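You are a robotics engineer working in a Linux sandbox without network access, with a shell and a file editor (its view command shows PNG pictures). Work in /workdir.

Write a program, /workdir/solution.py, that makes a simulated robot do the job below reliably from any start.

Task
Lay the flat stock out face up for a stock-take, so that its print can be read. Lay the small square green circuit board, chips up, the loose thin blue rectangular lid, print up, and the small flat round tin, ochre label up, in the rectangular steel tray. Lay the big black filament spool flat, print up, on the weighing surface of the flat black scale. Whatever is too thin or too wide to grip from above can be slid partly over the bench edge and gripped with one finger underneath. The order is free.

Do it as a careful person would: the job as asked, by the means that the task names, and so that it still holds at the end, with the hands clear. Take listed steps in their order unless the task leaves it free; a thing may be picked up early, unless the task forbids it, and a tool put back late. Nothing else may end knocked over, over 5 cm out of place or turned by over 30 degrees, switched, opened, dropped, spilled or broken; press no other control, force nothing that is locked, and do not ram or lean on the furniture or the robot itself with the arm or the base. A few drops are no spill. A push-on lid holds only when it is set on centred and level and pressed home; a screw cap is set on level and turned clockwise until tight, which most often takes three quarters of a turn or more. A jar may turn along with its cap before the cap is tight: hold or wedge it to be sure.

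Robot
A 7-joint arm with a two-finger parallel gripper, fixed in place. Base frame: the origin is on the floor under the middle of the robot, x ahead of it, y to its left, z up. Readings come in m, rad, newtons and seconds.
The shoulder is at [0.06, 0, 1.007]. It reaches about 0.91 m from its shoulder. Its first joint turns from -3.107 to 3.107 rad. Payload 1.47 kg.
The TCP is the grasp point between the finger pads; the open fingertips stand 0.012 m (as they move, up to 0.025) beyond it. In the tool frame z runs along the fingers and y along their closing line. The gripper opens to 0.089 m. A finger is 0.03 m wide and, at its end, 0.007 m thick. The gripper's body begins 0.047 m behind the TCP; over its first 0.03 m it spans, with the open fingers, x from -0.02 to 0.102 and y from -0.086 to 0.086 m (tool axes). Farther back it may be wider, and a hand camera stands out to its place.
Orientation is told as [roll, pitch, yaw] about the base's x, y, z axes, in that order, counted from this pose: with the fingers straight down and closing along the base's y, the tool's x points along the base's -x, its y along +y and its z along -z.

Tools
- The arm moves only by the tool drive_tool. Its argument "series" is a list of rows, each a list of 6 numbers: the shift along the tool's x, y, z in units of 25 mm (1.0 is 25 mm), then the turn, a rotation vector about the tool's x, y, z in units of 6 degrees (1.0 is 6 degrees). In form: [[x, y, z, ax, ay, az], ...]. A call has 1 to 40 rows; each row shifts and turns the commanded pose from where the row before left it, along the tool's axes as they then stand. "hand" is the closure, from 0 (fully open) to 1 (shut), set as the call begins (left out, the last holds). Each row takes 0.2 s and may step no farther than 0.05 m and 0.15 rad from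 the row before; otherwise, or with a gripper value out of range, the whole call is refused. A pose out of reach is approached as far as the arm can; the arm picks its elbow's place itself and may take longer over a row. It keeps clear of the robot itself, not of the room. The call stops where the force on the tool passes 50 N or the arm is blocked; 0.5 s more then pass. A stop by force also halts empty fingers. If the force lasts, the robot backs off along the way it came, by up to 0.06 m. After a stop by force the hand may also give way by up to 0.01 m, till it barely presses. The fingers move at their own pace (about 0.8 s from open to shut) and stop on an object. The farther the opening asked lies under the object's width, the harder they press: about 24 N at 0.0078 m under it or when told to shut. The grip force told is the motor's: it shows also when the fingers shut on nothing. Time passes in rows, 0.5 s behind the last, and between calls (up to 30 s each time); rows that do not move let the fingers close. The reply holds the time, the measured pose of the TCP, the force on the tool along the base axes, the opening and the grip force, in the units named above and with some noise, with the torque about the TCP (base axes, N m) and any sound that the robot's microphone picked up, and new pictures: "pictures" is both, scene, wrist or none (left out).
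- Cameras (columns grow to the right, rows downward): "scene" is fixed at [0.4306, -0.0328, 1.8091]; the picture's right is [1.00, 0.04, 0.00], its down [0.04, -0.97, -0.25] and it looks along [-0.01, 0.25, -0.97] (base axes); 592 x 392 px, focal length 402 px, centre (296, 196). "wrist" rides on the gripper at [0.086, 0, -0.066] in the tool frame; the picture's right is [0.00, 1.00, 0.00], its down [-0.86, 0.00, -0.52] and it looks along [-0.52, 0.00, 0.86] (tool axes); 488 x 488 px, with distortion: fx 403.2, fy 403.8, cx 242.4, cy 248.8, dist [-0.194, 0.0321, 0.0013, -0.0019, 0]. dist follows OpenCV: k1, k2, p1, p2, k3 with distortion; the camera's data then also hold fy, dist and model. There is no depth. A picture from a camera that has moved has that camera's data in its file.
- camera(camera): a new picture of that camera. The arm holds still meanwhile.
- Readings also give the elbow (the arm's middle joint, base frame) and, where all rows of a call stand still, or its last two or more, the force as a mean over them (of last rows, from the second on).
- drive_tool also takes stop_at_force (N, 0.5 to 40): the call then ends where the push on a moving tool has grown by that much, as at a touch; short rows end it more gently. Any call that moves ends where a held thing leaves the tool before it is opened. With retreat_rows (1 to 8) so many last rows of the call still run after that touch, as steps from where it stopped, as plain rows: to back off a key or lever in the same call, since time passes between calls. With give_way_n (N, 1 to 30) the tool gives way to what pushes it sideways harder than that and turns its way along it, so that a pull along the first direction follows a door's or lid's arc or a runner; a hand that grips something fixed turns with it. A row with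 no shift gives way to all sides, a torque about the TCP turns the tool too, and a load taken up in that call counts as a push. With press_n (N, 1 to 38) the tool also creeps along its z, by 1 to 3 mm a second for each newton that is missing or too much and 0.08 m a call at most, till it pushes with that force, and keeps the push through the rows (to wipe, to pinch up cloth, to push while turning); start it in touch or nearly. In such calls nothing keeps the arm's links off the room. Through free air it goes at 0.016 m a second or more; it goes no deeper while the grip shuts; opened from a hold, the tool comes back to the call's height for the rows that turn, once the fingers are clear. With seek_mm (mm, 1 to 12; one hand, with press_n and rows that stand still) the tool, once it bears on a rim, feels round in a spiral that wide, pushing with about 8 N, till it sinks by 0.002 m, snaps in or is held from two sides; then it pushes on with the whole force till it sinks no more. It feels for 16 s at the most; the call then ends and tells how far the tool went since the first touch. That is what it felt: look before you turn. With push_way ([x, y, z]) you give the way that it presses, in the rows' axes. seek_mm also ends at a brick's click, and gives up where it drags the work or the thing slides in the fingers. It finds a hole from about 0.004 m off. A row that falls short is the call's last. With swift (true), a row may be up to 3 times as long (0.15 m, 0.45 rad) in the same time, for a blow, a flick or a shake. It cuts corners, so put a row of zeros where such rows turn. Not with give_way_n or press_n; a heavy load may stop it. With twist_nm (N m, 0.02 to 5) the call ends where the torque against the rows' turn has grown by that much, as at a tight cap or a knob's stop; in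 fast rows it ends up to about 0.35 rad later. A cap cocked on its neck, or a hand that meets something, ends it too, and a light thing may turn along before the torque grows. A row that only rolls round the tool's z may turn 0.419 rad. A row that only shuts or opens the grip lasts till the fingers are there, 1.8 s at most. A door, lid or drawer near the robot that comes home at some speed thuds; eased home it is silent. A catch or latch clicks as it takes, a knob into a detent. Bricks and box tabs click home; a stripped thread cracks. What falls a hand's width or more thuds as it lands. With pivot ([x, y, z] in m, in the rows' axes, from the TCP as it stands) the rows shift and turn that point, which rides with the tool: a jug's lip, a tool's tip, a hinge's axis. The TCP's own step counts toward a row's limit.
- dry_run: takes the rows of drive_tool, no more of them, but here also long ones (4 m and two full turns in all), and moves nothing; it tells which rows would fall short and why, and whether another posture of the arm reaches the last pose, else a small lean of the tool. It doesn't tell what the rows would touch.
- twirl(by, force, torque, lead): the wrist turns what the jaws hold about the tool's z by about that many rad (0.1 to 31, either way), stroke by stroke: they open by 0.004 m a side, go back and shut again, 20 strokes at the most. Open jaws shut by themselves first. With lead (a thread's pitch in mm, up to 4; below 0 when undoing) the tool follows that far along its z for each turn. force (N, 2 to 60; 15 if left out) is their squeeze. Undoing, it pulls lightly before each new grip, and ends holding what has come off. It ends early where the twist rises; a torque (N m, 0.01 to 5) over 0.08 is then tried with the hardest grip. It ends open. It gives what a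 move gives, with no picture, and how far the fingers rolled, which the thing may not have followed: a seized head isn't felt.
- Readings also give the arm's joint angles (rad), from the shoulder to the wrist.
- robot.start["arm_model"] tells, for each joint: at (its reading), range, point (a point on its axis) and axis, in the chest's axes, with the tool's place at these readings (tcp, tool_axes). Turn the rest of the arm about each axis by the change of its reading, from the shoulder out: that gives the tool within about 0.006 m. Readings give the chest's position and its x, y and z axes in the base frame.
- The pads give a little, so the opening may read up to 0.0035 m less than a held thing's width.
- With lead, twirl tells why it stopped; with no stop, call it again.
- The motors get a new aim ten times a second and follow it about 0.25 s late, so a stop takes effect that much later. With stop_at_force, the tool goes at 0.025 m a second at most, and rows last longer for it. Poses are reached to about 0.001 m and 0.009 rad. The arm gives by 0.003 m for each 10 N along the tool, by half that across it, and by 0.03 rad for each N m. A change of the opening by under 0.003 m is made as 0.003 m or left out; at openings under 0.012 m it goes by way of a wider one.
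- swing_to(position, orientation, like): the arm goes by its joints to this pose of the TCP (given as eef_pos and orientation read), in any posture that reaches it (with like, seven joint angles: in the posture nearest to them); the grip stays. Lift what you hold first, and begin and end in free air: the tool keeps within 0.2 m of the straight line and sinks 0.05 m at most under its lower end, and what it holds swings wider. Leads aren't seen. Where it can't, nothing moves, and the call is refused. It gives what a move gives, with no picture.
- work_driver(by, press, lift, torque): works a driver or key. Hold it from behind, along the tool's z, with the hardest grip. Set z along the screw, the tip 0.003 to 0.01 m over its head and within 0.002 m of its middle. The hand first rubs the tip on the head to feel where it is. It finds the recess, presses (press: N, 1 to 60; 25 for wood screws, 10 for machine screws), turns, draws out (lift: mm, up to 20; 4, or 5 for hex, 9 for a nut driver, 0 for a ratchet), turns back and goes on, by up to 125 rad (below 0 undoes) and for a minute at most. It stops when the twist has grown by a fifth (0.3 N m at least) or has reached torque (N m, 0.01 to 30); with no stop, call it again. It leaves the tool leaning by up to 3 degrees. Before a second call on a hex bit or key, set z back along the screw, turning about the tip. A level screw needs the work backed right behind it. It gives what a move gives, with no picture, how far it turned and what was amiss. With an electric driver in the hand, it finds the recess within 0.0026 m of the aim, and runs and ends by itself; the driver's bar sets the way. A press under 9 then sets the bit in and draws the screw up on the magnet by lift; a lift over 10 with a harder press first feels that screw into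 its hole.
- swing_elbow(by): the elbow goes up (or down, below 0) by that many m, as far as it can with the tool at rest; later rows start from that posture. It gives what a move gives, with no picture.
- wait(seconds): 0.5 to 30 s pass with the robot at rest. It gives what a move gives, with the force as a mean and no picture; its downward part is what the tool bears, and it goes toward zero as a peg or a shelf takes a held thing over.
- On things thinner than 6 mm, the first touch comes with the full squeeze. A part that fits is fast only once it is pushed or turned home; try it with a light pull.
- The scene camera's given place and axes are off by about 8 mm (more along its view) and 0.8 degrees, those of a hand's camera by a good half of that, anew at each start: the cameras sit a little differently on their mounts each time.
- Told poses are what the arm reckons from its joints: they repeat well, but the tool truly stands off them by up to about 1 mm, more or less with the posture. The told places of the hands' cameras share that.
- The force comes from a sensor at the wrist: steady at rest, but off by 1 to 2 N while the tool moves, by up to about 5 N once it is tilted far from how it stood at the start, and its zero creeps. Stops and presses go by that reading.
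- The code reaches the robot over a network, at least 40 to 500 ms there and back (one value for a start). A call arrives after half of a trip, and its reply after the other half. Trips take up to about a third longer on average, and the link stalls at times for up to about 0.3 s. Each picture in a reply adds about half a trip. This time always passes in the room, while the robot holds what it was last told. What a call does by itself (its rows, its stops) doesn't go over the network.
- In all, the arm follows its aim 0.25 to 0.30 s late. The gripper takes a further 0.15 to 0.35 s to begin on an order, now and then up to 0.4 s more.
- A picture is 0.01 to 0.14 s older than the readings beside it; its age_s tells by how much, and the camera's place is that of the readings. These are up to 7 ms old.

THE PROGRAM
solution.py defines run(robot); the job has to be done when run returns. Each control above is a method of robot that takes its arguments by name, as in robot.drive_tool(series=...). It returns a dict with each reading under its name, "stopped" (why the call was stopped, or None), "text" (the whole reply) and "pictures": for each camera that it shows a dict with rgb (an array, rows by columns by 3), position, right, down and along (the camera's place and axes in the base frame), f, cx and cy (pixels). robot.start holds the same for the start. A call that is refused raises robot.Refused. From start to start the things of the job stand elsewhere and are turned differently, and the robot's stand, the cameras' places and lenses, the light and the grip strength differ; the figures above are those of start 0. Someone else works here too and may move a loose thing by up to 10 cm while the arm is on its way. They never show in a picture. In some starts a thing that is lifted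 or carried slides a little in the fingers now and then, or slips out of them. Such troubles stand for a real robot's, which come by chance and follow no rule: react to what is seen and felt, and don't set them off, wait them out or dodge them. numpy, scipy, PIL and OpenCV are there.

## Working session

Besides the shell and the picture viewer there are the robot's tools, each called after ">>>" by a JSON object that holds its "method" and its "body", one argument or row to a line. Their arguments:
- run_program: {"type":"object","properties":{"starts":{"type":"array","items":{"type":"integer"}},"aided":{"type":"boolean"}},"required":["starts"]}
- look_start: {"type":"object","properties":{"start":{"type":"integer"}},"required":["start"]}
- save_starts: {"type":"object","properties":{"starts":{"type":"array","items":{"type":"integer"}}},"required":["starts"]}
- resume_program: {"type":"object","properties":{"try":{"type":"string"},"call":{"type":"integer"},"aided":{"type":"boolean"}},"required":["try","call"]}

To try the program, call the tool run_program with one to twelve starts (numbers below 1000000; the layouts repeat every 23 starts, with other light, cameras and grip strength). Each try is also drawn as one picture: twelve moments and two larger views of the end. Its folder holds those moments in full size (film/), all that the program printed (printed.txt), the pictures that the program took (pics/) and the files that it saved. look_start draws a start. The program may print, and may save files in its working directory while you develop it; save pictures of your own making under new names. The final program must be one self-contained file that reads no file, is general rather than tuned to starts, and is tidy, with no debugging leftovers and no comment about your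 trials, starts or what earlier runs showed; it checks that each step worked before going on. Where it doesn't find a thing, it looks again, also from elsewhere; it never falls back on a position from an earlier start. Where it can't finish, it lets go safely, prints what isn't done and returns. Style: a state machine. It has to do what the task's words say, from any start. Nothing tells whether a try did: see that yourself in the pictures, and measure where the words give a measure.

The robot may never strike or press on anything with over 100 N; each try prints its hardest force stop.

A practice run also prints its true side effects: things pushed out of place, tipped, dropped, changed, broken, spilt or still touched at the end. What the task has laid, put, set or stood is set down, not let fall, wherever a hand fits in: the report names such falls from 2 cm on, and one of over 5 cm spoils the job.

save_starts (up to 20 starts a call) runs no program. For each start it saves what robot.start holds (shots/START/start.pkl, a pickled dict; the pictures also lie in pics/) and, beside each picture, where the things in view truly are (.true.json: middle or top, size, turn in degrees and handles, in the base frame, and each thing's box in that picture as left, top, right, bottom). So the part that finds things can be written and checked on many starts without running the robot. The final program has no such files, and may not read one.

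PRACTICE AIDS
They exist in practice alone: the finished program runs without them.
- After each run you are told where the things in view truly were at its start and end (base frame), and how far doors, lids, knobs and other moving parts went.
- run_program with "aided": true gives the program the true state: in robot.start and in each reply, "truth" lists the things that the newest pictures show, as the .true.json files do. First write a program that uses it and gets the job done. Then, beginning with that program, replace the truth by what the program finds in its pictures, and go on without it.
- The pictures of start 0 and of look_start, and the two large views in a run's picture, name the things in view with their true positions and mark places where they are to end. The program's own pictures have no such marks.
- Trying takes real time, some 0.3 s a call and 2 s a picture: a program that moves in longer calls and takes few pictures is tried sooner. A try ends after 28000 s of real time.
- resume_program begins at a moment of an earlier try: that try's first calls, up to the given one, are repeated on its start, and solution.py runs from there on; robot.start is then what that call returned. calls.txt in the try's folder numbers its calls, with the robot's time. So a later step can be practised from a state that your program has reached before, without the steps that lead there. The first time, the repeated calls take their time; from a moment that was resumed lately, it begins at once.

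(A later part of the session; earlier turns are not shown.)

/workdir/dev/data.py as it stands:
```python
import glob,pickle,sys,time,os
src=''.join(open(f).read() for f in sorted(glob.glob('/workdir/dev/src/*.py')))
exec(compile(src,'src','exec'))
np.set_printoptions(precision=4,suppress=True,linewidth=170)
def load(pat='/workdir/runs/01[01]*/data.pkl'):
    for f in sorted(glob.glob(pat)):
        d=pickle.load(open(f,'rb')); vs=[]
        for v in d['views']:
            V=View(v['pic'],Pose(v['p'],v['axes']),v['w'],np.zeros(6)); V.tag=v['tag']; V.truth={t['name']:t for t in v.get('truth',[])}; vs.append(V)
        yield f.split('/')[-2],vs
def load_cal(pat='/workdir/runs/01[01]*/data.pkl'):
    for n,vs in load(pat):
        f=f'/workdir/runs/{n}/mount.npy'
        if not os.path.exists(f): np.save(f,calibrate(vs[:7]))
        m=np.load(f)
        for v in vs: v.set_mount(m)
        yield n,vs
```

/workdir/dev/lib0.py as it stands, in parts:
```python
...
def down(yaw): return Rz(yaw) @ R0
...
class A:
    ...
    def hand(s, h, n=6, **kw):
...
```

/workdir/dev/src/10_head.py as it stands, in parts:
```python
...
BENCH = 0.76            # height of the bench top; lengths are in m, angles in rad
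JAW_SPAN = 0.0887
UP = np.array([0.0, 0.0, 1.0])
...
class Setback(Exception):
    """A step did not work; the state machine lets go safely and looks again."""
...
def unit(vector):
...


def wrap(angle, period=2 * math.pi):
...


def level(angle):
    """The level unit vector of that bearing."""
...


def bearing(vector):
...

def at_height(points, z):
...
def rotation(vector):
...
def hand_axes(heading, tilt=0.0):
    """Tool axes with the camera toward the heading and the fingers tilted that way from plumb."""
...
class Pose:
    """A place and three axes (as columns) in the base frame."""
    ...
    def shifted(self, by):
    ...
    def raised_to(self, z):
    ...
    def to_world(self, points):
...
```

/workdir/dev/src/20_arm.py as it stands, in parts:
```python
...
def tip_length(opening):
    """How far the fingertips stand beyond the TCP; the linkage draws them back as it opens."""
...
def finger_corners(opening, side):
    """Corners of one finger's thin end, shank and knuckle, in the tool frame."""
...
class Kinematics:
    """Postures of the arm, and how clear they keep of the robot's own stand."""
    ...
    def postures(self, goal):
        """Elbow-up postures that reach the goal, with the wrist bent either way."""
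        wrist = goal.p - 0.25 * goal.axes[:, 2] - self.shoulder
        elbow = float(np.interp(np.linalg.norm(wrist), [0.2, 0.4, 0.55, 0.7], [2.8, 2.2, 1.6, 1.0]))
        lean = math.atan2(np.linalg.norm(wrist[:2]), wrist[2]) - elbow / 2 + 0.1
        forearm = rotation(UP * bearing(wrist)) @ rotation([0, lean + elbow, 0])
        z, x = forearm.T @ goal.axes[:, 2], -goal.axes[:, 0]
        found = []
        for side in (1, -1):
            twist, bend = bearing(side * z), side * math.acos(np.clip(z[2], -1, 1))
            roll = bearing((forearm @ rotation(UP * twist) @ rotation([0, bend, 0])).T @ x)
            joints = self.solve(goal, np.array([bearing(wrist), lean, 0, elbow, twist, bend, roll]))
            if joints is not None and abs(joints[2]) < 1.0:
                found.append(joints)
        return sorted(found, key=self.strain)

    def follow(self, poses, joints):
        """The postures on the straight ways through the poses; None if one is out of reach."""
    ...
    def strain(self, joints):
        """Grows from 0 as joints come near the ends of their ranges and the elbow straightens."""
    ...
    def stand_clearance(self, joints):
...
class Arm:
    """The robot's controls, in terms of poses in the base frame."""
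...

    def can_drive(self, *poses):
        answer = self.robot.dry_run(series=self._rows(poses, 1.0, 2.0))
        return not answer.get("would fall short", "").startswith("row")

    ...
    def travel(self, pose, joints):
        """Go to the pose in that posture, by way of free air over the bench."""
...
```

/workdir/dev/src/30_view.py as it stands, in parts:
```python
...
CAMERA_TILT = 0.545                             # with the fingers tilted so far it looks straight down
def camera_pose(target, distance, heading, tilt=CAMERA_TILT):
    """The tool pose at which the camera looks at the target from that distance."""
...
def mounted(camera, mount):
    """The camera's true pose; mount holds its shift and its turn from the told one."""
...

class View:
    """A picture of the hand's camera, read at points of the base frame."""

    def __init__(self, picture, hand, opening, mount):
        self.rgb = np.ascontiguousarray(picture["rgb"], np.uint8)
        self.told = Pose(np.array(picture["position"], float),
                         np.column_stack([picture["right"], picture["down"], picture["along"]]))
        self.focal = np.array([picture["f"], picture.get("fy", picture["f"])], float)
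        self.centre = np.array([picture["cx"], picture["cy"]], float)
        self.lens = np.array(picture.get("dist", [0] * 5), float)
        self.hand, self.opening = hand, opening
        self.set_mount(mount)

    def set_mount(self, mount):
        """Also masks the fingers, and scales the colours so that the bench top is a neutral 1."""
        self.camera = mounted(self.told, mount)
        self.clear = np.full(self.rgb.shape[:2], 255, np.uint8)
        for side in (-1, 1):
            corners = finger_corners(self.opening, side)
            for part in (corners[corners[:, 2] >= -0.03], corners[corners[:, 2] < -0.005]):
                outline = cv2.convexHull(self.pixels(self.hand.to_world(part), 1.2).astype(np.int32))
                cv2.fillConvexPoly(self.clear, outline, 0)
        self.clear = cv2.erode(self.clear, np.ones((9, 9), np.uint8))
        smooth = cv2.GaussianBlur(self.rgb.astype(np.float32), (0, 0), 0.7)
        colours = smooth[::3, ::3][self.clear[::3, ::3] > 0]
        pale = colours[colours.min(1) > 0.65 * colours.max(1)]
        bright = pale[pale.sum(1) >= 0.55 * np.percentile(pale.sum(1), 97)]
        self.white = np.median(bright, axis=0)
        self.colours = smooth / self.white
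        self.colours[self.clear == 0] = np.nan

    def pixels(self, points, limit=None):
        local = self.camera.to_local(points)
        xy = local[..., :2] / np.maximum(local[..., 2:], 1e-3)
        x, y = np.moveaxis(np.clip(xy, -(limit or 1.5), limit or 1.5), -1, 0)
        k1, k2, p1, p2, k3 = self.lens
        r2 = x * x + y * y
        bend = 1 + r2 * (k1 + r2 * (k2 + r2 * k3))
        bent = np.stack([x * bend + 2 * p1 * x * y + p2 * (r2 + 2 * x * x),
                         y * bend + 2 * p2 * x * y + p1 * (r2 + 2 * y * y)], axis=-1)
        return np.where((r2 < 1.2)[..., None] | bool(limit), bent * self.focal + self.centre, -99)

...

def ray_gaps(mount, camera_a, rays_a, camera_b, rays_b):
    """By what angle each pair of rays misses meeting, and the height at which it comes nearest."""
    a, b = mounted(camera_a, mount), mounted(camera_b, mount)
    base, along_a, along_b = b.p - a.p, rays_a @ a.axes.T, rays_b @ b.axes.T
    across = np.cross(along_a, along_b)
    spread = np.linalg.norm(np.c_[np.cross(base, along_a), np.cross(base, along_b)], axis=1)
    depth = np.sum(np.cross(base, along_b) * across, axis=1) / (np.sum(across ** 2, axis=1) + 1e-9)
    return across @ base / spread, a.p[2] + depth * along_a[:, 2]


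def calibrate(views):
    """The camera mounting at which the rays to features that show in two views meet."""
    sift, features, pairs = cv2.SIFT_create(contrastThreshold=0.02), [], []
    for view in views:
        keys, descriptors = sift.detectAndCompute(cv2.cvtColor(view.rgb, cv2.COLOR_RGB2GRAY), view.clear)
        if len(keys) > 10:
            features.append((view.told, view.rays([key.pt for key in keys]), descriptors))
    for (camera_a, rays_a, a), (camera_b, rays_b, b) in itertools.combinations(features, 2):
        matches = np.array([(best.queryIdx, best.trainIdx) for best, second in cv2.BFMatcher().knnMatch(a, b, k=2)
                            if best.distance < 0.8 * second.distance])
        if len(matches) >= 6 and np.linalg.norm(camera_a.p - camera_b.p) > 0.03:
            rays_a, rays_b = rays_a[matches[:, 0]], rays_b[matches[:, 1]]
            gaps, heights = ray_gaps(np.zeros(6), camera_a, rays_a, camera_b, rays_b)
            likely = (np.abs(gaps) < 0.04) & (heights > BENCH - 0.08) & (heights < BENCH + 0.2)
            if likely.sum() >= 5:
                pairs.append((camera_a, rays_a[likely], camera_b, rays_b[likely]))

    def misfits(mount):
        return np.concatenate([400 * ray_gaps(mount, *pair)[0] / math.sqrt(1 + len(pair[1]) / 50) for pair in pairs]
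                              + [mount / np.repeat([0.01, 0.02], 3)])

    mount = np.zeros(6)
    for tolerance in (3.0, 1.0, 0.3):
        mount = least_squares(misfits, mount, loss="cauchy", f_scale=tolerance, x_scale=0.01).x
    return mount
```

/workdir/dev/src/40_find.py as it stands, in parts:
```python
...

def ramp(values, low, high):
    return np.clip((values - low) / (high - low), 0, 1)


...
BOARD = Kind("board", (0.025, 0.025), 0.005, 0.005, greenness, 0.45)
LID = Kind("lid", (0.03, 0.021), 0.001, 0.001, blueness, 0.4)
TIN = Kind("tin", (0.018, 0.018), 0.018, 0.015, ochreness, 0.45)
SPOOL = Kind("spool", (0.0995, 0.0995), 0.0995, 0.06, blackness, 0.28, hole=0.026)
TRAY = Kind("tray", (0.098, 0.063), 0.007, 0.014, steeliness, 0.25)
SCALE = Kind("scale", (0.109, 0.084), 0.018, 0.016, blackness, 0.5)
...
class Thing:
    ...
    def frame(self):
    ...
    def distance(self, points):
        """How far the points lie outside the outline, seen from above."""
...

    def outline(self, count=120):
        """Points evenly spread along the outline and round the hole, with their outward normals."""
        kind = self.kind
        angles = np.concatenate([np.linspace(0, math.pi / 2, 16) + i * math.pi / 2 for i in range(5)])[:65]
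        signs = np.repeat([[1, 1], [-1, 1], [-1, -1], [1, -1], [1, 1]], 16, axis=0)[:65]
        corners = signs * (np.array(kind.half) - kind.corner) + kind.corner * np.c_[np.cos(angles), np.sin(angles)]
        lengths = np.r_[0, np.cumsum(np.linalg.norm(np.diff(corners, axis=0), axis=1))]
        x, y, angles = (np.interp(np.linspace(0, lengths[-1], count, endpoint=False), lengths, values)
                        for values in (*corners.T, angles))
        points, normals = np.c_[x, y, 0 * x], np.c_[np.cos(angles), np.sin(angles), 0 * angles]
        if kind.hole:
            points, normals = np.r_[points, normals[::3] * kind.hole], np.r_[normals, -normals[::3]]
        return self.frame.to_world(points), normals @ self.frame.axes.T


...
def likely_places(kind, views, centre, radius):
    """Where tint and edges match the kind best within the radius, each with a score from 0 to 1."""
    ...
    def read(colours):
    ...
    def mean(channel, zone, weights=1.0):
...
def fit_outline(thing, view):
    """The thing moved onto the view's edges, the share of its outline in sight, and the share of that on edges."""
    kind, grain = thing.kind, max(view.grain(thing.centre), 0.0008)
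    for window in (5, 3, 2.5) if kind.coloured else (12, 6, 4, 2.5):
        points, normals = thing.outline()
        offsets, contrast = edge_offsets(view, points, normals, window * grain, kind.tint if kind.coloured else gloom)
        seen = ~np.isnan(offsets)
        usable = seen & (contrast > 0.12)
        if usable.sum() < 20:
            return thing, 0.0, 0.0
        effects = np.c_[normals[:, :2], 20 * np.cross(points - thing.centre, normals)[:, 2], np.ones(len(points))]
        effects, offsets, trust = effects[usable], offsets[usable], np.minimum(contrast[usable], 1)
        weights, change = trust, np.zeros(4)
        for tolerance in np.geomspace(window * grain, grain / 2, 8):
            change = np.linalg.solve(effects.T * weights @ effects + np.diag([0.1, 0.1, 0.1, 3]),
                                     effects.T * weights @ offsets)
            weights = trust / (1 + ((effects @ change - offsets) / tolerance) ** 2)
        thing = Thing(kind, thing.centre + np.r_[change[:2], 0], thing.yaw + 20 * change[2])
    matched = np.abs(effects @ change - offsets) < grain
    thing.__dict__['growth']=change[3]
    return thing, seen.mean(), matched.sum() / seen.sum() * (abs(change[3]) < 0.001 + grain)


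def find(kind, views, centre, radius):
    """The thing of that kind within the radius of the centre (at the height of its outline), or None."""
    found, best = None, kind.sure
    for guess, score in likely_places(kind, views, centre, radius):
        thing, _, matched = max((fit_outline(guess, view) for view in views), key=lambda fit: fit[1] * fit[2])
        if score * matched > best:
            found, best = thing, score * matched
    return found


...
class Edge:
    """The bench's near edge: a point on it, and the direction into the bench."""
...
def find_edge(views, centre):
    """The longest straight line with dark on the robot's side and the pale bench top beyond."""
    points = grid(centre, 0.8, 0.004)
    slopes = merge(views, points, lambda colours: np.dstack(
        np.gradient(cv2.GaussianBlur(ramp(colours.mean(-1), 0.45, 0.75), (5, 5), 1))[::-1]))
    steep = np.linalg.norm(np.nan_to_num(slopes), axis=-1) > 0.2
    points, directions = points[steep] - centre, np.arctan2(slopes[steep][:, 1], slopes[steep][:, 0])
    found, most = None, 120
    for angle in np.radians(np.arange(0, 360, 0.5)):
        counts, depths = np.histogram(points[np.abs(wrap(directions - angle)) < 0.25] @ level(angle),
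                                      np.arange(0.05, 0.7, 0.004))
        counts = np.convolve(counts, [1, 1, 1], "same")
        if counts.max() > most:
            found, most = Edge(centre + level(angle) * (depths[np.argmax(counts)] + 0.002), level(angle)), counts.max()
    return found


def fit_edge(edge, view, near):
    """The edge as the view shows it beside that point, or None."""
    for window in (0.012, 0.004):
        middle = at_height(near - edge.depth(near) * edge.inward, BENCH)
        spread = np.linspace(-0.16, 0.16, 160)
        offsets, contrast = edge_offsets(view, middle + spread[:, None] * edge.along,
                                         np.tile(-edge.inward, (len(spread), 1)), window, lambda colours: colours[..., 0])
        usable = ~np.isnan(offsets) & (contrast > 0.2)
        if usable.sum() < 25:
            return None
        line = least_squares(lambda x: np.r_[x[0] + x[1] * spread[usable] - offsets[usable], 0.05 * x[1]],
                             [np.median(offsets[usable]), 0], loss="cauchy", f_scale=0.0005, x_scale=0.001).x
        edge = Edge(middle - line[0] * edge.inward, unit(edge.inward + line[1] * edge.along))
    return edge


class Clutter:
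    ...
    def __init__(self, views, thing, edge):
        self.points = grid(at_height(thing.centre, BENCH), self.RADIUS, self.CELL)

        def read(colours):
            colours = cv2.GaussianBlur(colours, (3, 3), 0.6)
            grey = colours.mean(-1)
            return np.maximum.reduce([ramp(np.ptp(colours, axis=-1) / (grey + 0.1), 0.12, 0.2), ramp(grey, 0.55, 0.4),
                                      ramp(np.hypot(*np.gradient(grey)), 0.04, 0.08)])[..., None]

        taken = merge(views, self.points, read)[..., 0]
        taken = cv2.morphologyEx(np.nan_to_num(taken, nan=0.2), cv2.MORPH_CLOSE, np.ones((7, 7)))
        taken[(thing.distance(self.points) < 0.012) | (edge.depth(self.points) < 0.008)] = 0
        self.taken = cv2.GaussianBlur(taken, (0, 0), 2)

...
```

View /workdir/dev/m1.png

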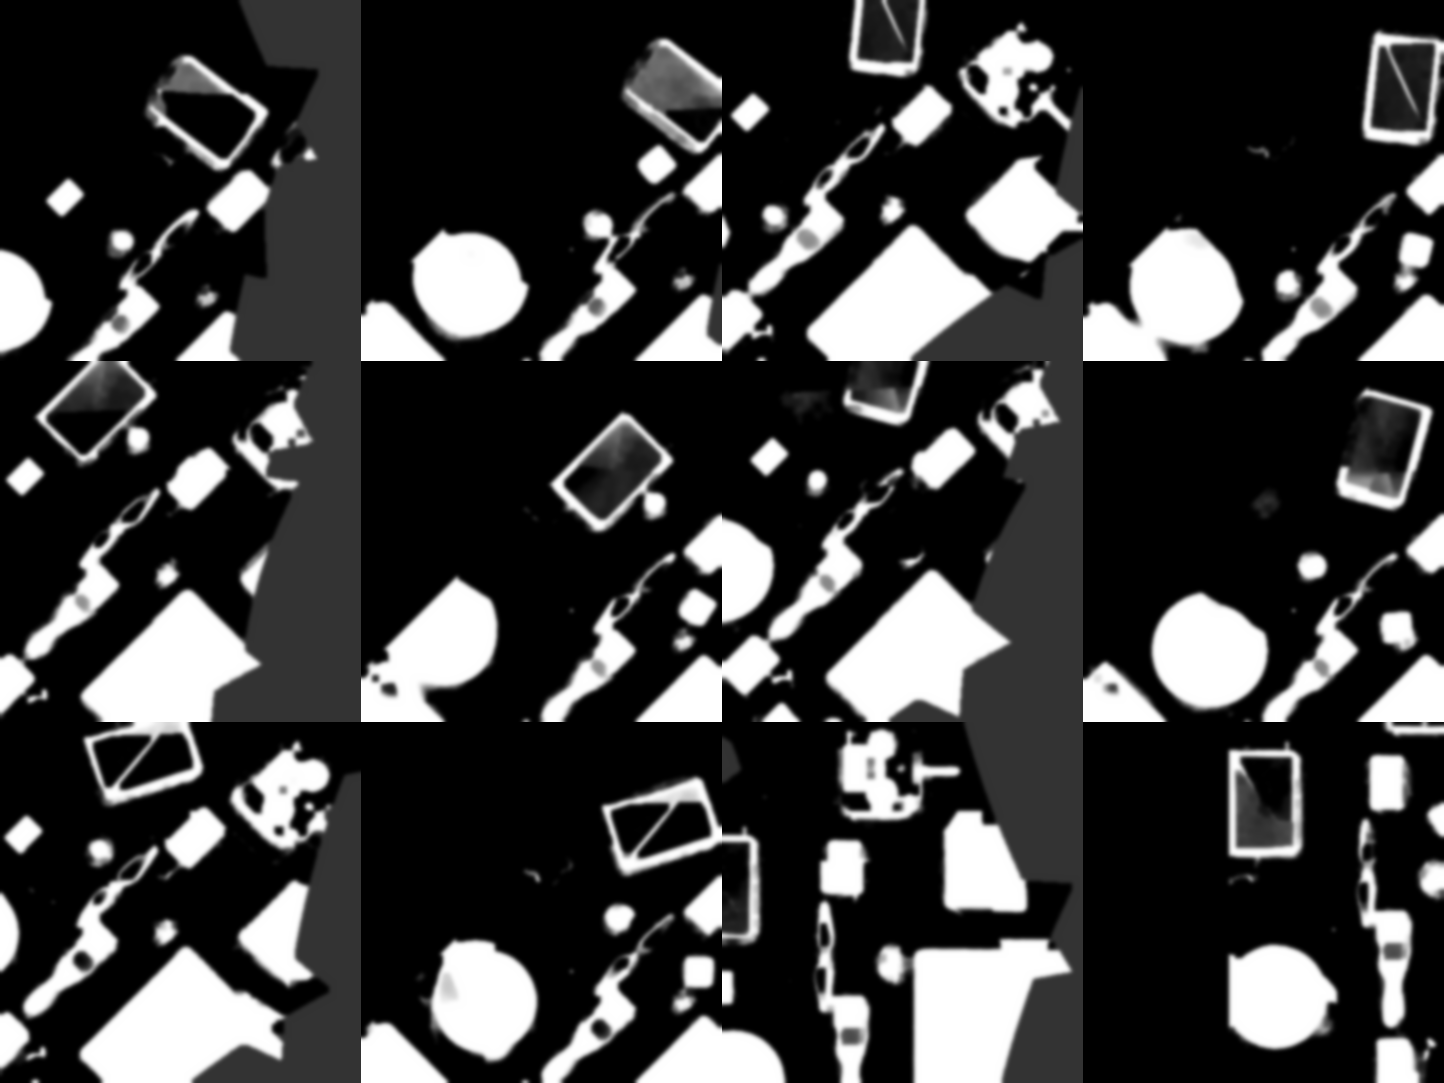

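```bash
cd /workdir/dev; grep -A1 -E "^(drag|up|press|touch)" ../runs/008_start0/printed.txt | cut -c1-150; python - <<'EOF'
s=open('src/30_view.py').read()
i=s.index('class View'); j=s.index('    def pixels')
s=s[:i]+'''class View:
    """A picture of the hand's camera, read at points of the base frame."""

    def __init__(self, picture, hand, opening):
        self.rgb = np.ascontiguousarray(picture["rgb"], np.uint8)
        self.told = Pose(np.array(picture["position"], float),
                         np.column_stack([picture["right"], picture["down"], picture["along"]]))
        self.focal = np.array([picture["f"], picture.get("fy", picture["f"])], float)
        self.centre = np.array([picture["cx"], picture["cy"]], float)
        self.lens = np.array(picture.get("dist", [0] * 5), float)
        self.hand, self.opening = hand, opening
        self.develop(np.zeros(6), bench_colour([self]))

    def develop(self, mount, bench):
        """Place the camera, scale the colours so that the bench top is a neutral 1, and hide the fingers."""
        self.camera = mounted(self.told, mount)
        self.colours = cv2.GaussianBlur(self.rgb.astype(np.float32), (0, 0), 0.7) / np.float32(bench)
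        grey = self.colours.mean(-1)
        bare = (np.ptp(self.colours, axis=-1) < 0.07 * grey) & (grey > 0.6)
        self.bench_share = bare.mean()
        if self.bench_share > 0.05:
            self.colours /= np.median(grey[bare])
        for side in (-1, 1):
            corners = finger_corners(self.opening, side)
            self.hide(self.hand.to_world(corners[corners[:, 2] >= -0.03]))
            self.hide(self.hand.to_world(corners[corners[:, 2] < -0.005]))

    def hide(self, corners):
        """Blank out the body that has these corners."""
        hull = cv2.convexHull(self.pixels(corners, 1.2).astype(np.int32))
        cv2.fillConvexPoly(self.colours, hull, (math.nan,) * 3)
        cv2.polylines(self.colours, [hull], True, (math.nan,) * 3, 9)

'''+s[j:]
s=s.replace('''def ray_gaps''','''def bench_colour(views):
    """The commonest pale, bright colour."""
    colours = np.concatenate([view.rgb[::4, ::4].reshape(-1, 3) for view in views]).astype(float) + 1
    pale = colours[colours.min(1) >= 0.65 * colours.max(1)]
    return np.median(pale[pale.sum(1) >= 0.55 * np.percentile(pale.sum(1), 97)], axis=0)


def ray_gaps''')
s=s.replace('''        keys, descriptors = sift.detectAndCompute(cv2.cvtColor(view.rgb, cv2.COLOR_RGB2GRAY), view.clear)''','''        in_sight = np.isfinite(view.colours[..., 0]).astype(np.uint8)
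        keys, descriptors = sift.detectAndCompute(cv2.cvtColor(view.rgb, cv2.COLOR_RGB2GRAY), in_sight)''')
s+='''class Eye:
    """Takes the hand's camera to where it sees what is asked for."""

    def __init__(self, arm):
        self.arm = arm
        self.mount = self.bench = None

    def view(self):
        view = View(self.arm.robot.camera(camera="wrist")["pictures"]["wrist"], self.arm.pose, self.arm.opening)
        if self.mount is not None:
            view.develop(self.mount, self.bench)
        return view

    def look(self, target, distance, turn=0.0, tilt=CAMERA_TILT):
        """A view of the target, from as near to that turn and tilt of the hand as the arm can."""
        outward = bearing(target - self.arm.model.shoulder)
        for more_turn, more_tilt in itertools.product((0, 0.6, -0.6, 1.2, -1.2), (0, 0.2, 0.4, -0.3)):
            pose = camera_pose(target, distance, outward + turn + more_turn, tilt + more_tilt)
            for joints in self.arm.postures(pose):
                self.arm.travel(pose, joints)
                return self.view()
        raise Setback("there is no place to look from")

    def sweep(self, radius, distance, first):
        """Views in a fan round the robot, to either side as far as the bench goes."""
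        foot, views = at_height(self.arm.model.shoulder, BENCH), []
        for side in (-1, 1):
            for azimuth in first + side * np.arange(0.3, 1.6, 0.6):
                views.append(self.look(foot + radius * level(azimuth), distance))
                views[-1].develop(np.zeros(6) if self.mount is None else self.mount, bench_colour(views))
                if views[-1].bench_share < 0.2:
                    break
        if self.mount is None:
            self.bench = bench_colour(views)
            spot = foot + 0.56 * unit(sum(view.bench_share * at_height(view.camera.p - foot, 0) for view in views))
            self.mount = calibrate(views + [self.look(spot, 0.36, turn, tilt)
                                            for turn, tilt in ((-1.5, 0.25), (0, 0.9), (1.5, 0.25))])
        for view in views:
            view.develop(self.mount, self.bench)
        return views


'''
open('src/30_view.py','w').write(s)

s=open('src/20_arm.py').read()
s=s.replace("        return sorted(found, key=self.strain)\n","        return found\n")
s=s.replace('''    def can_drive(self''','''    def postures(self, pose):
        """The postures for the pose that keep clear of the stand, the easiest first."""
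        found = [joints for joints in self.model.postures(pose) if self.model.stand_clearance(joints) > 0.015]
        return sorted(found, key=lambda joints: self.model.strain(joints) + 0.1 * np.abs(joints - self.joints).sum())

    def can_drive(self''')
open('src/20_arm.py','w').write(s)

s=open('src/40_find.py').read()
s=s.replace('''        points, normals = thing.outline()
        offsets, contrast''','''        points, normals = thing.outline()
        if kind.tint is blackness:      # black all over: where a side faces the camera, its foot is the outline
            points[:OUTLINE, 2] -= kind.height * (np.sum((view.camera.p - points) * normals, axis=1) > 0)[:OUTLINE]
        offsets, contrast''').replace("def outline(self, count=120)","def outline(self, count=OUTLINE)")
s=s.replace('''def ramp(''','''OUTLINE = 120       # points on a thing's outline
EDGE_BAND = 0.0027  # the dark band along the bench's edge


def ramp(''',1)
s=s.replace('''def find(kind, views, centre, radius):
    """The thing of that kind within the radius of the centre (at the height of its outline), or None."""
    found, best = None, kind.sure
    for guess, score in likely_places(kind, views, centre, radius):
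        thing, _, matched = max((fit_outline(guess, view) for view in views), key=lambda fit: fit[1] * fit[2])
        if score * matched > best:
            found, best = thing, score * matched
    return found
''','''def find(kind, views, centre, radius, floors=(BENCH,)):
    """The thing of that kind within the radius of the centre, lying at one of those heights; or None."""
    found, best = None, kind.sure
    for floor in floors:
        for guess, score in likely_places(kind, views, at_height(centre, floor + kind.height), radius):
            thing, _, matched = max((fit_outline(guess, view) for view in views), key=lambda fit: fit[1] * fit[2])
            if score * matched > best:
                found, best = thing, score * matched
    return found
''')
s=s.replace('''            found, most = Edge(centre + level(angle) * (depths[np.argmax(counts)] + 0.002), level(angle)), counts.max()''','''            found, most = Edge(centre + level(angle) * depths[np.argmax(counts)], level(angle)), counts.max()''')
s=s.replace('''        middle = at_height(near - edge.depth(near) * edge.inward, BENCH)''','''        middle = at_height(near + (EDGE_BAND - edge.depth(near)) * edge.inward, BENCH)''')
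s=s.replace("Edge(middle - line[0] * edge.inward,","Edge(middle - (line[0] + EDGE_BAND) * edge.inward,")
s=s.replace("edge.depth(self.points) < 0.008","edge.depth(self.points) < 0.011")
open('src/40_find.py','w').write(s)

s=open('data.py').read()
s=s.replace("v['w'],np.zeros(6))","v['w'])").replace("for v in vs: v.set_mount(m)","b=bench_colour(vs[:4])\n        for v in vs: v.develop(m,b)")
open('data.py','w').write(s)
EOF
cat > src/50_plan.py <<'EOF'
# ---------------------------------------------------------------- planning the grips

TRAY_FLOOR = BENCH + 0.004
TRAY_WALL = 0.005           # from the tray's outline to its floor
PAN = BENCH + 0.018         # the scale's weighing surface
CARRY = BENCH + 0.04        # the underside of what is carried clears the other things on the bench
WIDTH = {BOARD: 0.05, TIN: 0.042, SPOOL: 0.079}     # between the fingers
ROOM = 0.009                # wanted round each thing in the tray
LID_DEPTH = 0.007           # the lid's middle stays so far inside the edge
LID_PITCH = 0.87            # the lid slopes so much as it is carried and laid down
SLIDE_OPENING = 0.03


def spool_grip(top, heading):
    """One finger in the hub and one outside the rim."""
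    axes = hand_axes(heading)
    return Pose(top + 0.06 * axes[:, 1] - 0.028 * UP, axes)


def top_grip(kind, centre, floor, heading, tilt):
    """The fingers' lowest corners just off the floor, with what they touch of the thing's sides round its middle."""
    axes = hand_axes(heading, tilt)
    behind = (min(0.01 / math.tan(tilt), 0.03) - 0.01 * math.tan(tilt)) / 3
    corner = at_height(centre, floor + 0.002) - behind * level(heading)
    return Pose(corner - axes @ [-0.015, 0, tip_length(WIDTH[kind])], axes)


def hand_crowding(pose, opening, clutter):
    """How much the low parts of the hand stand over other things."""
    corners = [finger_corners(opening, side) for side in (-1, 1)]
    points = pose.to_world(np.vstack(corners + [Kinematics.HAND_BALLS[-1, :3] - [0.015, 0, -0.02]]))
    return float(np.sum(clutter.at(points) * ramp(points[:, 2], BENCH + 0.07, BENCH) ** 2))


def press_pose(lid, edge):
    """Both fingertips on the lid, on the part of it that stays over the bench."""
    heading = bearing(edge.inward) + wrap(lid.yaw + math.pi / 2 - bearing(edge.inward), math.pi)
    return Pose(lid.centre + 0.005 * level(heading) + tip_length(SLIDE_OPENING) * UP, hand_axes(heading))


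@dataclass(frozen=True)
class Pinch:
    """The lid held by its faces, with the camera to one side of the level hand."""
    side: int
    offset: np.ndarray      # the middle of the lid's far edge, in the tool frame

    @staticmethod
    def of(lid, edge, side):
        """Square to the lid, by the part that stands out most, as deep as the bench lets the lower finger."""
        ahead = press_pose(lid, edge).axes[:, 0]
        across = np.cross(ahead, UP) * side
        slant = across @ edge.inward
        aside = 0.018 * np.clip(slant / 0.33, -1, 1)
        back = (edge.depth(lid.centre - aside * across) + 0.016 * abs(slant) + 0.0035) / (ahead @ edge.inward)
        return Pinch(side, np.array([aside, 0, tip_length(0) + back + LID.half[1]]))

    @property
    def depth(self):
        """How far the fingers reach over the lid."""
        return tip_length(0) + 2 * LID.half[1] - self.offset[2]

    def pose(self, centre, far_height, heading, pitch):
        """The tool's pose with the lid's far edge at that height, where it would be with the lid flat at the centre."""
        x, z = np.cross(level(heading), UP) * self.side, level(heading) * math.cos(pitch) - UP * math.sin(pitch)
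        axes = np.column_stack([x, np.cross(z, x), z])
        return Pose(at_height(centre, far_height) + LID.half[1] * level(heading) - axes @ self.offset, axes)

    def way(self, lid, edge):
        """The poses before the lid, on it, and from there up and over the bench."""
        heading = bearing(press_pose(lid, edge).axes[:, 0])
        grip = self.pose(lid.centre, BENCH + 0.0015, heading, 0)
        return [grip.shifted(-0.035 * level(heading)), grip, grip.shifted(0.012 * UP),
                self.pose(lid.centre + 0.01 * edge.inward, BENCH + 0.025, heading, 0.2),
                self.pose(lid.centre + 0.03 * edge.inward, CARRY - 0.005, heading, 0.55),
                self.pose(lid.centre + 0.05 * edge.inward, CARRY - 0.005, heading, LID_PITCH)]


def footprint(kind):
    """Points round a thing and the fingers that lay it, with x along the hand's heading."""
    if kind is LID:
        return np.array([[x, y, 0] for x in (-0.03, -0.01, 0.005, 0.021) for y in (-0.03, -0.01, 0.01, 0.03)])
    body = Thing(kind, np.zeros(3), 0.0).outline(16)[0] * WIDTH[kind] / (2 * kind.half[0])
    fingers = [[x, side * (WIDTH[kind] / 2 + 0.014), 0] for x in (-0.016, 0, 0.016) for side in (-1, 1)]
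    return np.vstack([body, fingers, np.zeros(3)])


def room_at(points, tray, laid):
    """How far the points keep from the tray's walls and from what lies in it."""
    room = -tray.distance(points) - TRAY_WALL
    for thing in laid:
        room = np.minimum(room, thing.distance(points) - 0.003 * (thing.kind is TIN))
    return room


def tray_spots(kind, tray, laid, waiting, shoulder):
    """Places in the tray as (cost, centre, heading): with room round them, and leaving room for what waits."""
    local = np.array([[x, y, 0] for x in np.arange(-12, 13) * 0.0055 for y in np.arange(-6, 7) * 0.005])
    centres, quarters = tray.frame.to_world(local), (local[:, 0] > 0) + 2 * (local[:, 1] > 0)
    outward = bearing(tray.centre - shoulder)
    headings = [heading for heading in tray.yaw + np.arange(24) * math.pi / 12 if abs(wrap(heading - outward)) < 1.8]
    turns = np.array([rotation(UP * heading) for heading in headings])
    wrists = at_height(centres, TRAY_FLOOR + 0.19) - 0.2 * turns[:, None, :, 0]
    in_reach = np.linalg.norm(wrists - shoulder, axis=-1) < 0.68

    def merits(kind, laid):
        points = centres[:, None] + np.einsum("hij,pj->hpi", turns, footprint(kind))[:, None]
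        room = np.minimum(room_at(points, tray, laid).min(-1), ROOM)
        return np.where(in_reach, room + 0.01 * np.linalg.norm(local, axis=1), -1)

    def placed(kind, heading, centre):
        return Thing(kind, centres[centre], headings[heading] + math.pi / 2)

    spots, own = [], merits(kind, laid)
    for heading, quarter in itertools.product(range(len(headings)), range(4)):
        centre = int(np.argmax(np.where(quarters == quarter, own[heading], -1)))
        if own[heading, centre] > 0.002:
            lying, lacks = laid + [placed(kind, heading, centre)], [ROOM - own[heading, centre]]
            for later in waiting:
                merit = merits(later, lying)
                lying.append(placed(later, *np.unravel_index(np.argmax(merit), merit.shape)))
                lacks.append(ROOM - merit.max())
            cost = 500 * sum(lacks) + 0.4 * wrap(headings[heading] - outward) ** 2
            spots.append((cost, centres[centre], headings[heading]))
    return sorted(spots, key=lambda spot: spot[0])


@dataclass(frozen=True)
class Plan:
    """A way to take a thing and to put it down."""
    joints: np.ndarray      # the posture at the first pose of the approach
    approach: list          # poses up to the grip
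    carry: list             # from there to just over the place
    place: Pose
    home: Pose              # where it can be put back

    @property
    def poses(self):
        return self.approach + self.carry + [self.place]


class Planner:
    """Offers plans, the best first, that the arm can follow."""

    def __init__(self, arm):
        self.arm, self.model = arm, arm.model

    def _free(self, poses, joints, edge=None):
        """The last posture on the way through the poses; None unless it keeps off the stand and the bench's edge."""
        path = self.model.follow(poses, joints)
        if path is None or min(map(self.model.stand_clearance, path)) < 0.015:
            return None
        if edge is not None:
            balls = np.vstack([self.model.balls(joints) for joints in path])
            if np.any((edge.depth(balls[:, :3]) + balls[:, 3] > -0.025) & (balls[:, 2] - balls[:, 3] < BENCH + 0.005)):
                return None
        return path[-1]

    def _plans(self, approach, lift, destinations, home, edge=None, postures=None):
        for joints in self.arm.postures(approach[0]) if postures is None else postures:
            lifted = self._free(approach + lift, joints, edge)
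            if lifted is not None:
                for carry, place in destinations:
                    if self._free(carry + [place, place.shifted(0.06 * UP)], lifted) is not None:
                        yield Plan(joints, approach, lift + carry, place, home)
                        break

    def spool(self, spool, target, back, clutter):
        """Best with the hand on the scale's front side; the way keeps behind its keys and comes in from the side."""
        def cost(heading):
            grip = spool_grip(spool.centre, heading)
            return hand_crowding(grip, JAW_SPAN, clutter) + 2 * grip.axes[:, 1] @ back

        goal = at_height(target, PAN + SPOOL.height)
        aside = spool.centre - goal - back * ((spool.centre - goal) @ back)
        for heading in sorted(np.arange(24) * math.pi / 12, key=cost):
            grip, place = spool_grip(spool.centre, heading), spool_grip(goal, heading)
            height = place.p[2] + CARRY - PAN
            carry = [place.shifted(aside + 0.01 * back).raised_to(height), place.raised_to(height)]
            yield from self._plans([grip.shifted(0.06 * UP), grip], [grip.raised_to(height)], [(carry, place)], grip)

    def from_above(self, thing, spots, clutter):
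        kind, floor = thing.kind, thing.centre[2] - thing.kind.height
        outward = bearing(thing.centre - self.model.shoulder)
        headings = thing.yaw + np.arange(0, 2 * math.pi - 0.01, kind.period or math.pi / 8)
        grips = []
        for heading, tilt in itertools.product(headings, (0.3, 0.55, 0.7, 0.85)):
            grip = top_grip(kind, thing.centre, floor, heading, tilt)
            cost = hand_crowding(grip, WIDTH[kind] + 0.012, clutter) + 0.4 * wrap(heading - outward) ** 2
            grips.append((cost + 2 * abs(tilt - 0.55), grip, tilt))
        for slack in (1, 4, math.inf):
            for _, grip, tilt in sorted(grips, key=lambda entry: entry[0])[:16]:
                places = [top_grip(kind, centre, TRAY_FLOOR, heading, tilt)
                          for cost, centre, heading in spots if cost <= spots[0][0] + slack]
                destinations = [([place.shifted((CARRY - TRAY_FLOOR) * UP)], place) for place in places]
                yield from self._plans([grip.shifted(0.04 * UP), grip], [grip.shifted((CARRY - floor) * UP)],
                                       destinations, grip)

    def pinch(self, lid, edge, spots):
        for slack, side in itertools.product((1, 4, math.inf), (1, -1)):
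            pinch = Pinch.of(lid, edge, side)
            way = pinch.way(lid, edge)
            places = [pinch.pose(centre + 0.003 * level(heading), TRAY_FLOOR, heading, LID_PITCH)
                      for cost, centre, heading in spots if cost <= spots[0][0] + slack]
            destinations = [([place.shifted((CARRY - 0.005 - TRAY_FLOOR) * UP)], place) for place in places]
            if pinch.depth > 0.006:
                yield from self._plans([way[0].shifted(0.1 * UP)] + way[:2], way[2:], destinations,
                                       way[-1].shifted((BENCH - CARRY + 0.005) * UP), edge)

    def slide(self, lid, edge, spots, clutter):
        """Where on the edge the lid is to lie for the pinch, with the posture for sliding it there."""
        goals, start = [], press_pose(lid, edge)
        for along, slant in itertools.product(np.arange(-10, 11) * 0.025, (0, 0.35, -0.35, 0.65, -0.65, 0.9, -0.9)):
            centre = lid.centre + along * edge.along + (LID_DEPTH - edge.depth(lid.centre)) * edge.inward
            goal = Thing(LID, centre, bearing(edge.along) + slant)
            rim = goal.outline(24)
            swept = rim[0] + 0.008 * rim[1] + np.linspace(0, 1, 20)[:, None, None] * (lid.centre - centre)
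            crowding = clutter.at(swept).sum(1).max()
            goals.append((crowding + 5 * abs(along) + abs(slant) + 0.5 * abs(wrap(goal.yaw - lid.yaw, math.pi)), goal))
        for _, goal in sorted(goals, key=lambda entry: entry[0]):
            if next(self.pinch(goal, edge, spots), None):
                for joints in self.arm.postures(start.shifted(0.04 * UP)):
                    if self._free([start, press_pose(goal, edge)], joints) is not None:
                        yield goal, joints


EOF
cat > t10.py <<'EOF'
from data import *
import json
class R: pass
class NoClutter:
    def __init__(s,things): s.things=things
    def at(s,p): return np.max([(t.distance(p)<0.003)*1.0 for t in s.things],axis=0)
N={'power board':BOARD,'steel charging tray':TRAY,'screw box lid':LID,'flux tin':TIN,'black filament spool':SPOOL,'kitchen scale':SCALE}
def layout(i):
    r=R(); r.start=pickle.load(open(f'/workdir/shots/{i}/start.pkl','rb')); T={}
    for f in glob.glob(f'/workdir/shots/{i}/**/*.true.json',recursive=True):
        d=json.load(open(f)); d=d if isinstance(d,list) else d.get('things',d)
        T.update({t['name']:t for t in d})
    th={k:Thing(k,at_height(T[n]['centre'],BENCH+k.height),math.radians(T[n]['yaw'])) for n,k in N.items() if n in T}
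    return r,th,T
if __name__=='__main__':
  for i in map(int,sys.argv[1:]):
    r,th,T=layout(i); r.start.setdefault('stopped',None); arm=Arm(r); P=Planner(arm); sh=arm.model.shoulder
    if len(th)<6: print(i,'missing',[k.name for k in N.values() if k not in th]); continue
    inward=level(0 if i==2 else math.pi/4); edge=Edge(at_height(th[LID].centre-0.08*inward,BENCH),inward)
    cl=lambda k: NoClutter([t for kk,t in th.items() if kk is not k and kk is not SPOOL])
    t0=time.time(); s='%2d'%i
    p=next(P.spool(th[SPOOL],th[SCALE].centre+0.022*inward,inward,cl(SPOOL)),None)
    s+=' spool %s'%(p and '%.0f'%math.degrees(wrap(bearing(p.place.axes[:,1])-bearing(-inward))))
    spots=tray_spots(LID,th[TRAY],[],[BOARD,TIN],sh)
    g=next(P.slide(th[LID],edge,spots,cl(LID)),None)
    if not g: print(s,'NO LID'); continue
    g=g[0]; p=next(P.pinch(g,edge,spots))
    s+=' | lid u %.2f v %.2f along %.3f slant %.2f side %d cl %.3f'%(th[LID].centre@edge.along,edge.point@inward,(g.centre-th[LID].centre)@edge.along,wrap(g.yaw-bearing(edge.along),math.pi),np.sign(p.place.axes[:,0]@np.cross(p.place.axes[:,2],UP)),min(map(arm.model.stand_clearance,arm.model.follow(p.poses,p.joints))))
    h=bearing(p.place.axes[:,2]); sp=min(spots,key=lambda q:abs(wrap(q[2]-h))+np.linalg.norm((q[1]-p.place.p)[:2]))
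    laid=[Thing(LID,sp[1],h+math.pi/2)]; s+=' c%.1f'%sp[0]
    for k,w in ((BOARD,[TIN]),(TIN,[])):
        spots=tray_spots(k,th[TRAY],laid,w,sh); p=next(P.from_above(th[k],spots,cl(k)),None)
        if not p: s+=' NO '+k.name; break
        h=bearing(p.place.axes[:,0]); sp=min(spots,key=lambda q:abs(wrap(q[2]-h))+np.linalg.norm((q[1]-p.place.p)[:2]))
        laid.append(Thing(k,sp[1],h)); s+=' | %s tilt %.2f c%.1f'%(k.name,math.acos(-p.place.axes[2,2]),sp[0])
    print(s,'%.0fs'%(time.time()-t0),flush=True)
EOF
(python t10.py 0 1 2 3 4 5 6 7 8 9 10 > o1.txt 2>&1 &) ; python t10.py 11 12 13 14 15 16 17 18 19 20 21 22 > o2.txt 2>&1; sleep 20; cat o1.txt o2.txt
```

```text
touch t 10.0 p [0.523, 0.1128, 0.7861] o [0.002, 0.0, 2.356] F [-1.1, -0.1, 3.0] M [-0.03, -0.04, -0.01] w 0.0 18.6 q [0.274, 0.318, -0.035, 2.215, 0.
   lid u 0.2899 v 0.4398 [0.516, 0.106, 0.761] -45.0 0 [0.76, 0.761]
press t 11.7 p [0.5235, 0.113, 0.7859] o [0.0, 0.0, 2.356] F [-1.9, -0.4, 5.5] M [-0.03, 0.05, 0.0] w 0.0 18.0 q [0.274, 0.319, -0.035, 2.213, 0.017, 
   lid u 0.2906 v 0.4405 [0.517, 0.106, 0.761] -45.0 0 [0.76, 0.761]
drag t 15.5 p [0.4709, 0.0604, 0.7859] o [-0.002, 0.0, 2.358] F [-0.3, 1.4, 4.1] M [0.05, -0.03, 0.01] w 0.0 18.2 q [0.215, 0.159, -0.066, 2.45, 0.021
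   lid u 0.2906 v 0.3698 [0.467, 0.056, 0.761] -44.0 0 [0.76, 0.761]
up t 17.6 p [0.4695, 0.0595, 0.8036] o [0.001, 0.0, 2.356] F [-0.1, -0.1, -0.2] M [0.02, 0.0, 0.0] w 0.0 19.3 q [0.216, 0.108, -0.07, 2.447, 0.01, 0.5
   lid u 0.2906 v 0.3698 [0.467, 0.056, 0.761] -44.0 0 [0.76, 0.761]
0 missing ['scale']
1 missing ['scale']
2 missing ['scale']
3 missing ['scale']
 4 spool -0 | lid u 0.24 v 0.36 along 0.050 slant 0.00 side 1 cl 0.033 c-0.6 | board tilt 0.55 c-0.4 | tin tilt 0.55 c-0.3 4s
 5 spool -0 | lid u 0.29 v 0.36 along -0.000 slant 0.00 side 1 cl 0.033 c-0.4 | board tilt 0.55 c-0.3 | tin tilt 0.55 c0.2 3s
6 missing ['scale']
 7 spool -0 | lid u 0.29 v 0.31 along -0.000 slant 0.00 side 1 cl 0.032 c-0.6 | board tilt 0.55 c-0.4 | tin tilt 0.55 c-0.3 4s
 8 spool -0 | lid u 0.29 v 0.41 along -0.000 slant 0.00 side 1 cl 0.053 c-0.6 | board tilt 0.55 c-0.1 | tin tilt 0.55 c0.2 3s
9 missing ['scale']
10 spool -0 | lid u 0.29 v 0.36 along -0.000 slant 0.00 side 1 cl 0.033 c-0.5 | board tilt 0.55 c-0.2 | tin tilt 0.55 c0.0 3s
11 missing ['scale']
12 missing ['scale']
13 missing ['scale']
14 missing ['scale']
15 spool -0 | lid u 0.29 v 0.31 along -0.000 slant 0.00 side 1 cl 0.032 c-0.6 | board tilt 0.55 c-0.3 | tin tilt 0.55 c0.0 4s
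16 missing ['scale']
17 missing ['scale']
18 missing ['scale']
19 missing ['scale']
20 spool -0 | lid u 0.34 v 0.31 along -0.000 slant 0.00 side 1 cl 0.075 c-0.6 | board tilt 0.55 c-0.3 | tin tilt 0.55 c-0.1 3s
21 spool -0 | lid u 0.24 v 0.36 along 0.050 slant 0.00 side 1 cl 0.033 c-0.6 | board tilt 0.55 c-0.3 | tin tilt 0.55 c0.0 4s
22 missing ['scale']
```

```bash
cd /workdir/dev; python - <<'EOF'
s=open('t10.py').read()
s=s.replace("    if len(th)<6:","""    inward=level(0 if i==2 else math.pi/4)
    if SCALE not in th:
        al=np.cross(inward,UP); c=th[LID].centre
        th[SCALE]=Thing(SCALE,at_height((c@inward+0.06)*inward+al*(-0.135 if i!=2 else -0.45),BENCH+.016),0)
    if len(th)<6:""")
open('t10.py','w').write(s)
EOF
(python t10.py 0 1 2 3 6 9 11 > o1.txt 2>&1 &) ; python t10.py 12 13 14 16 17 18 19 22 > o2.txt 2>&1; sleep 15; cat o1.txt o2.txt
```

```text
 0 spool -0 | lid u 0.29 v 0.36 along -0.000 slant 0.00 side 1 cl 0.033 c-0.5 | board tilt 0.55 c-0.2 | tin tilt 0.55 c0.0 4s
 1 spool -0 | lid u 0.29 v 0.36 along -0.000 slant 0.00 side 1 cl 0.033 c-0.6 | board tilt 0.55 c-0.4 | tin tilt 0.55 c-0.3 4s
 2 spool 0 | lid u -0.06 v 0.31 along -0.225 slant -0.65 side 1 cl 0.027 c-0.3 | board tilt 0.55 c0.2 | tin tilt 0.55 c0.3 8s
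 3 spool 30 | lid u 0.24 v 0.36 along 0.050 slant 0.00 side 1 cl 0.033 c-0.6 | board tilt 0.55 c-0.3 | tin tilt 0.55 c-0.0 4s
 6 spool -0 | lid u 0.24 v 0.41 along -0.000 slant 0.00 side 1 cl 0.020 c-0.5 | board tilt 0.55 c-0.1 | tin tilt 0.55 c2.7 3s
 9 spool -0 | lid u 0.34 v 0.31 along -0.000 slant 0.00 side 1 cl 0.075 c0.2 | board tilt 0.55 c-0.1 | tin tilt 0.55 c0.1 2s
11 spool 30 | lid u 0.24 v 0.36 along 0.050 slant 0.00 side 1 cl 0.033 c-0.5 | board tilt 0.55 c-0.1 | tin tilt 0.55 c1.8 3s
12 spool -0 | lid u 0.29 v 0.36 along -0.000 slant 0.00 side 1 cl 0.033 c-0.6 | board tilt 0.55 c-0.4 | tin tilt 0.55 c-0.3 5s
13 spool -0 | lid u 0.34 v 0.41 along 0.000 slant 0.00 side 1 cl 0.089 c-0.6 | board tilt 0.55 c-0.1 | tin tilt 0.55 c2.7 2s
14 spool -0 | lid u 0.29 v 0.36 along -0.000 slant 0.00 side 1 cl 0.033 c-0.6 | board tilt 0.55 c-0.0 | tin tilt 0.55 c0.2 3s
16 spool -0 | lid u 0.14 v 0.31 along 0.150 slant 0.00 side 1 cl 0.032 c-0.6 | board tilt 0.55 c-0.3 | tin tilt 0.55 c-0.1 5s
17 spool -0 | lid u 0.04 v 0.31 along 0.250 slant 0.00 side 1 cl 0.032 c-0.6 | board tilt 0.55 c-0.1 | tin tilt 0.55 c0.2 6s
18 spool -0 | lid u 0.29 v 0.36 along -0.000 slant 0.00 side 1 cl 0.033 c-0.6 | board tilt 0.55 c-0.3 | tin tilt 0.55 c-0.3 3s
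19 spool -0 | lid u 0.29 v 0.31 along -0.000 slant 0.00 side 1 cl 0.032 c-0.5 | board tilt 0.55 c-0.3 | tin tilt 0.55 c0.1 3s
22 spool -0 | lid u 0.34 v 0.36 along 0.000 slant 0.00 side 1 cl 0.077 c-0.6 | board tilt 0.55 c-0.3 | tin tilt 0.55 c-0.3 3s
```

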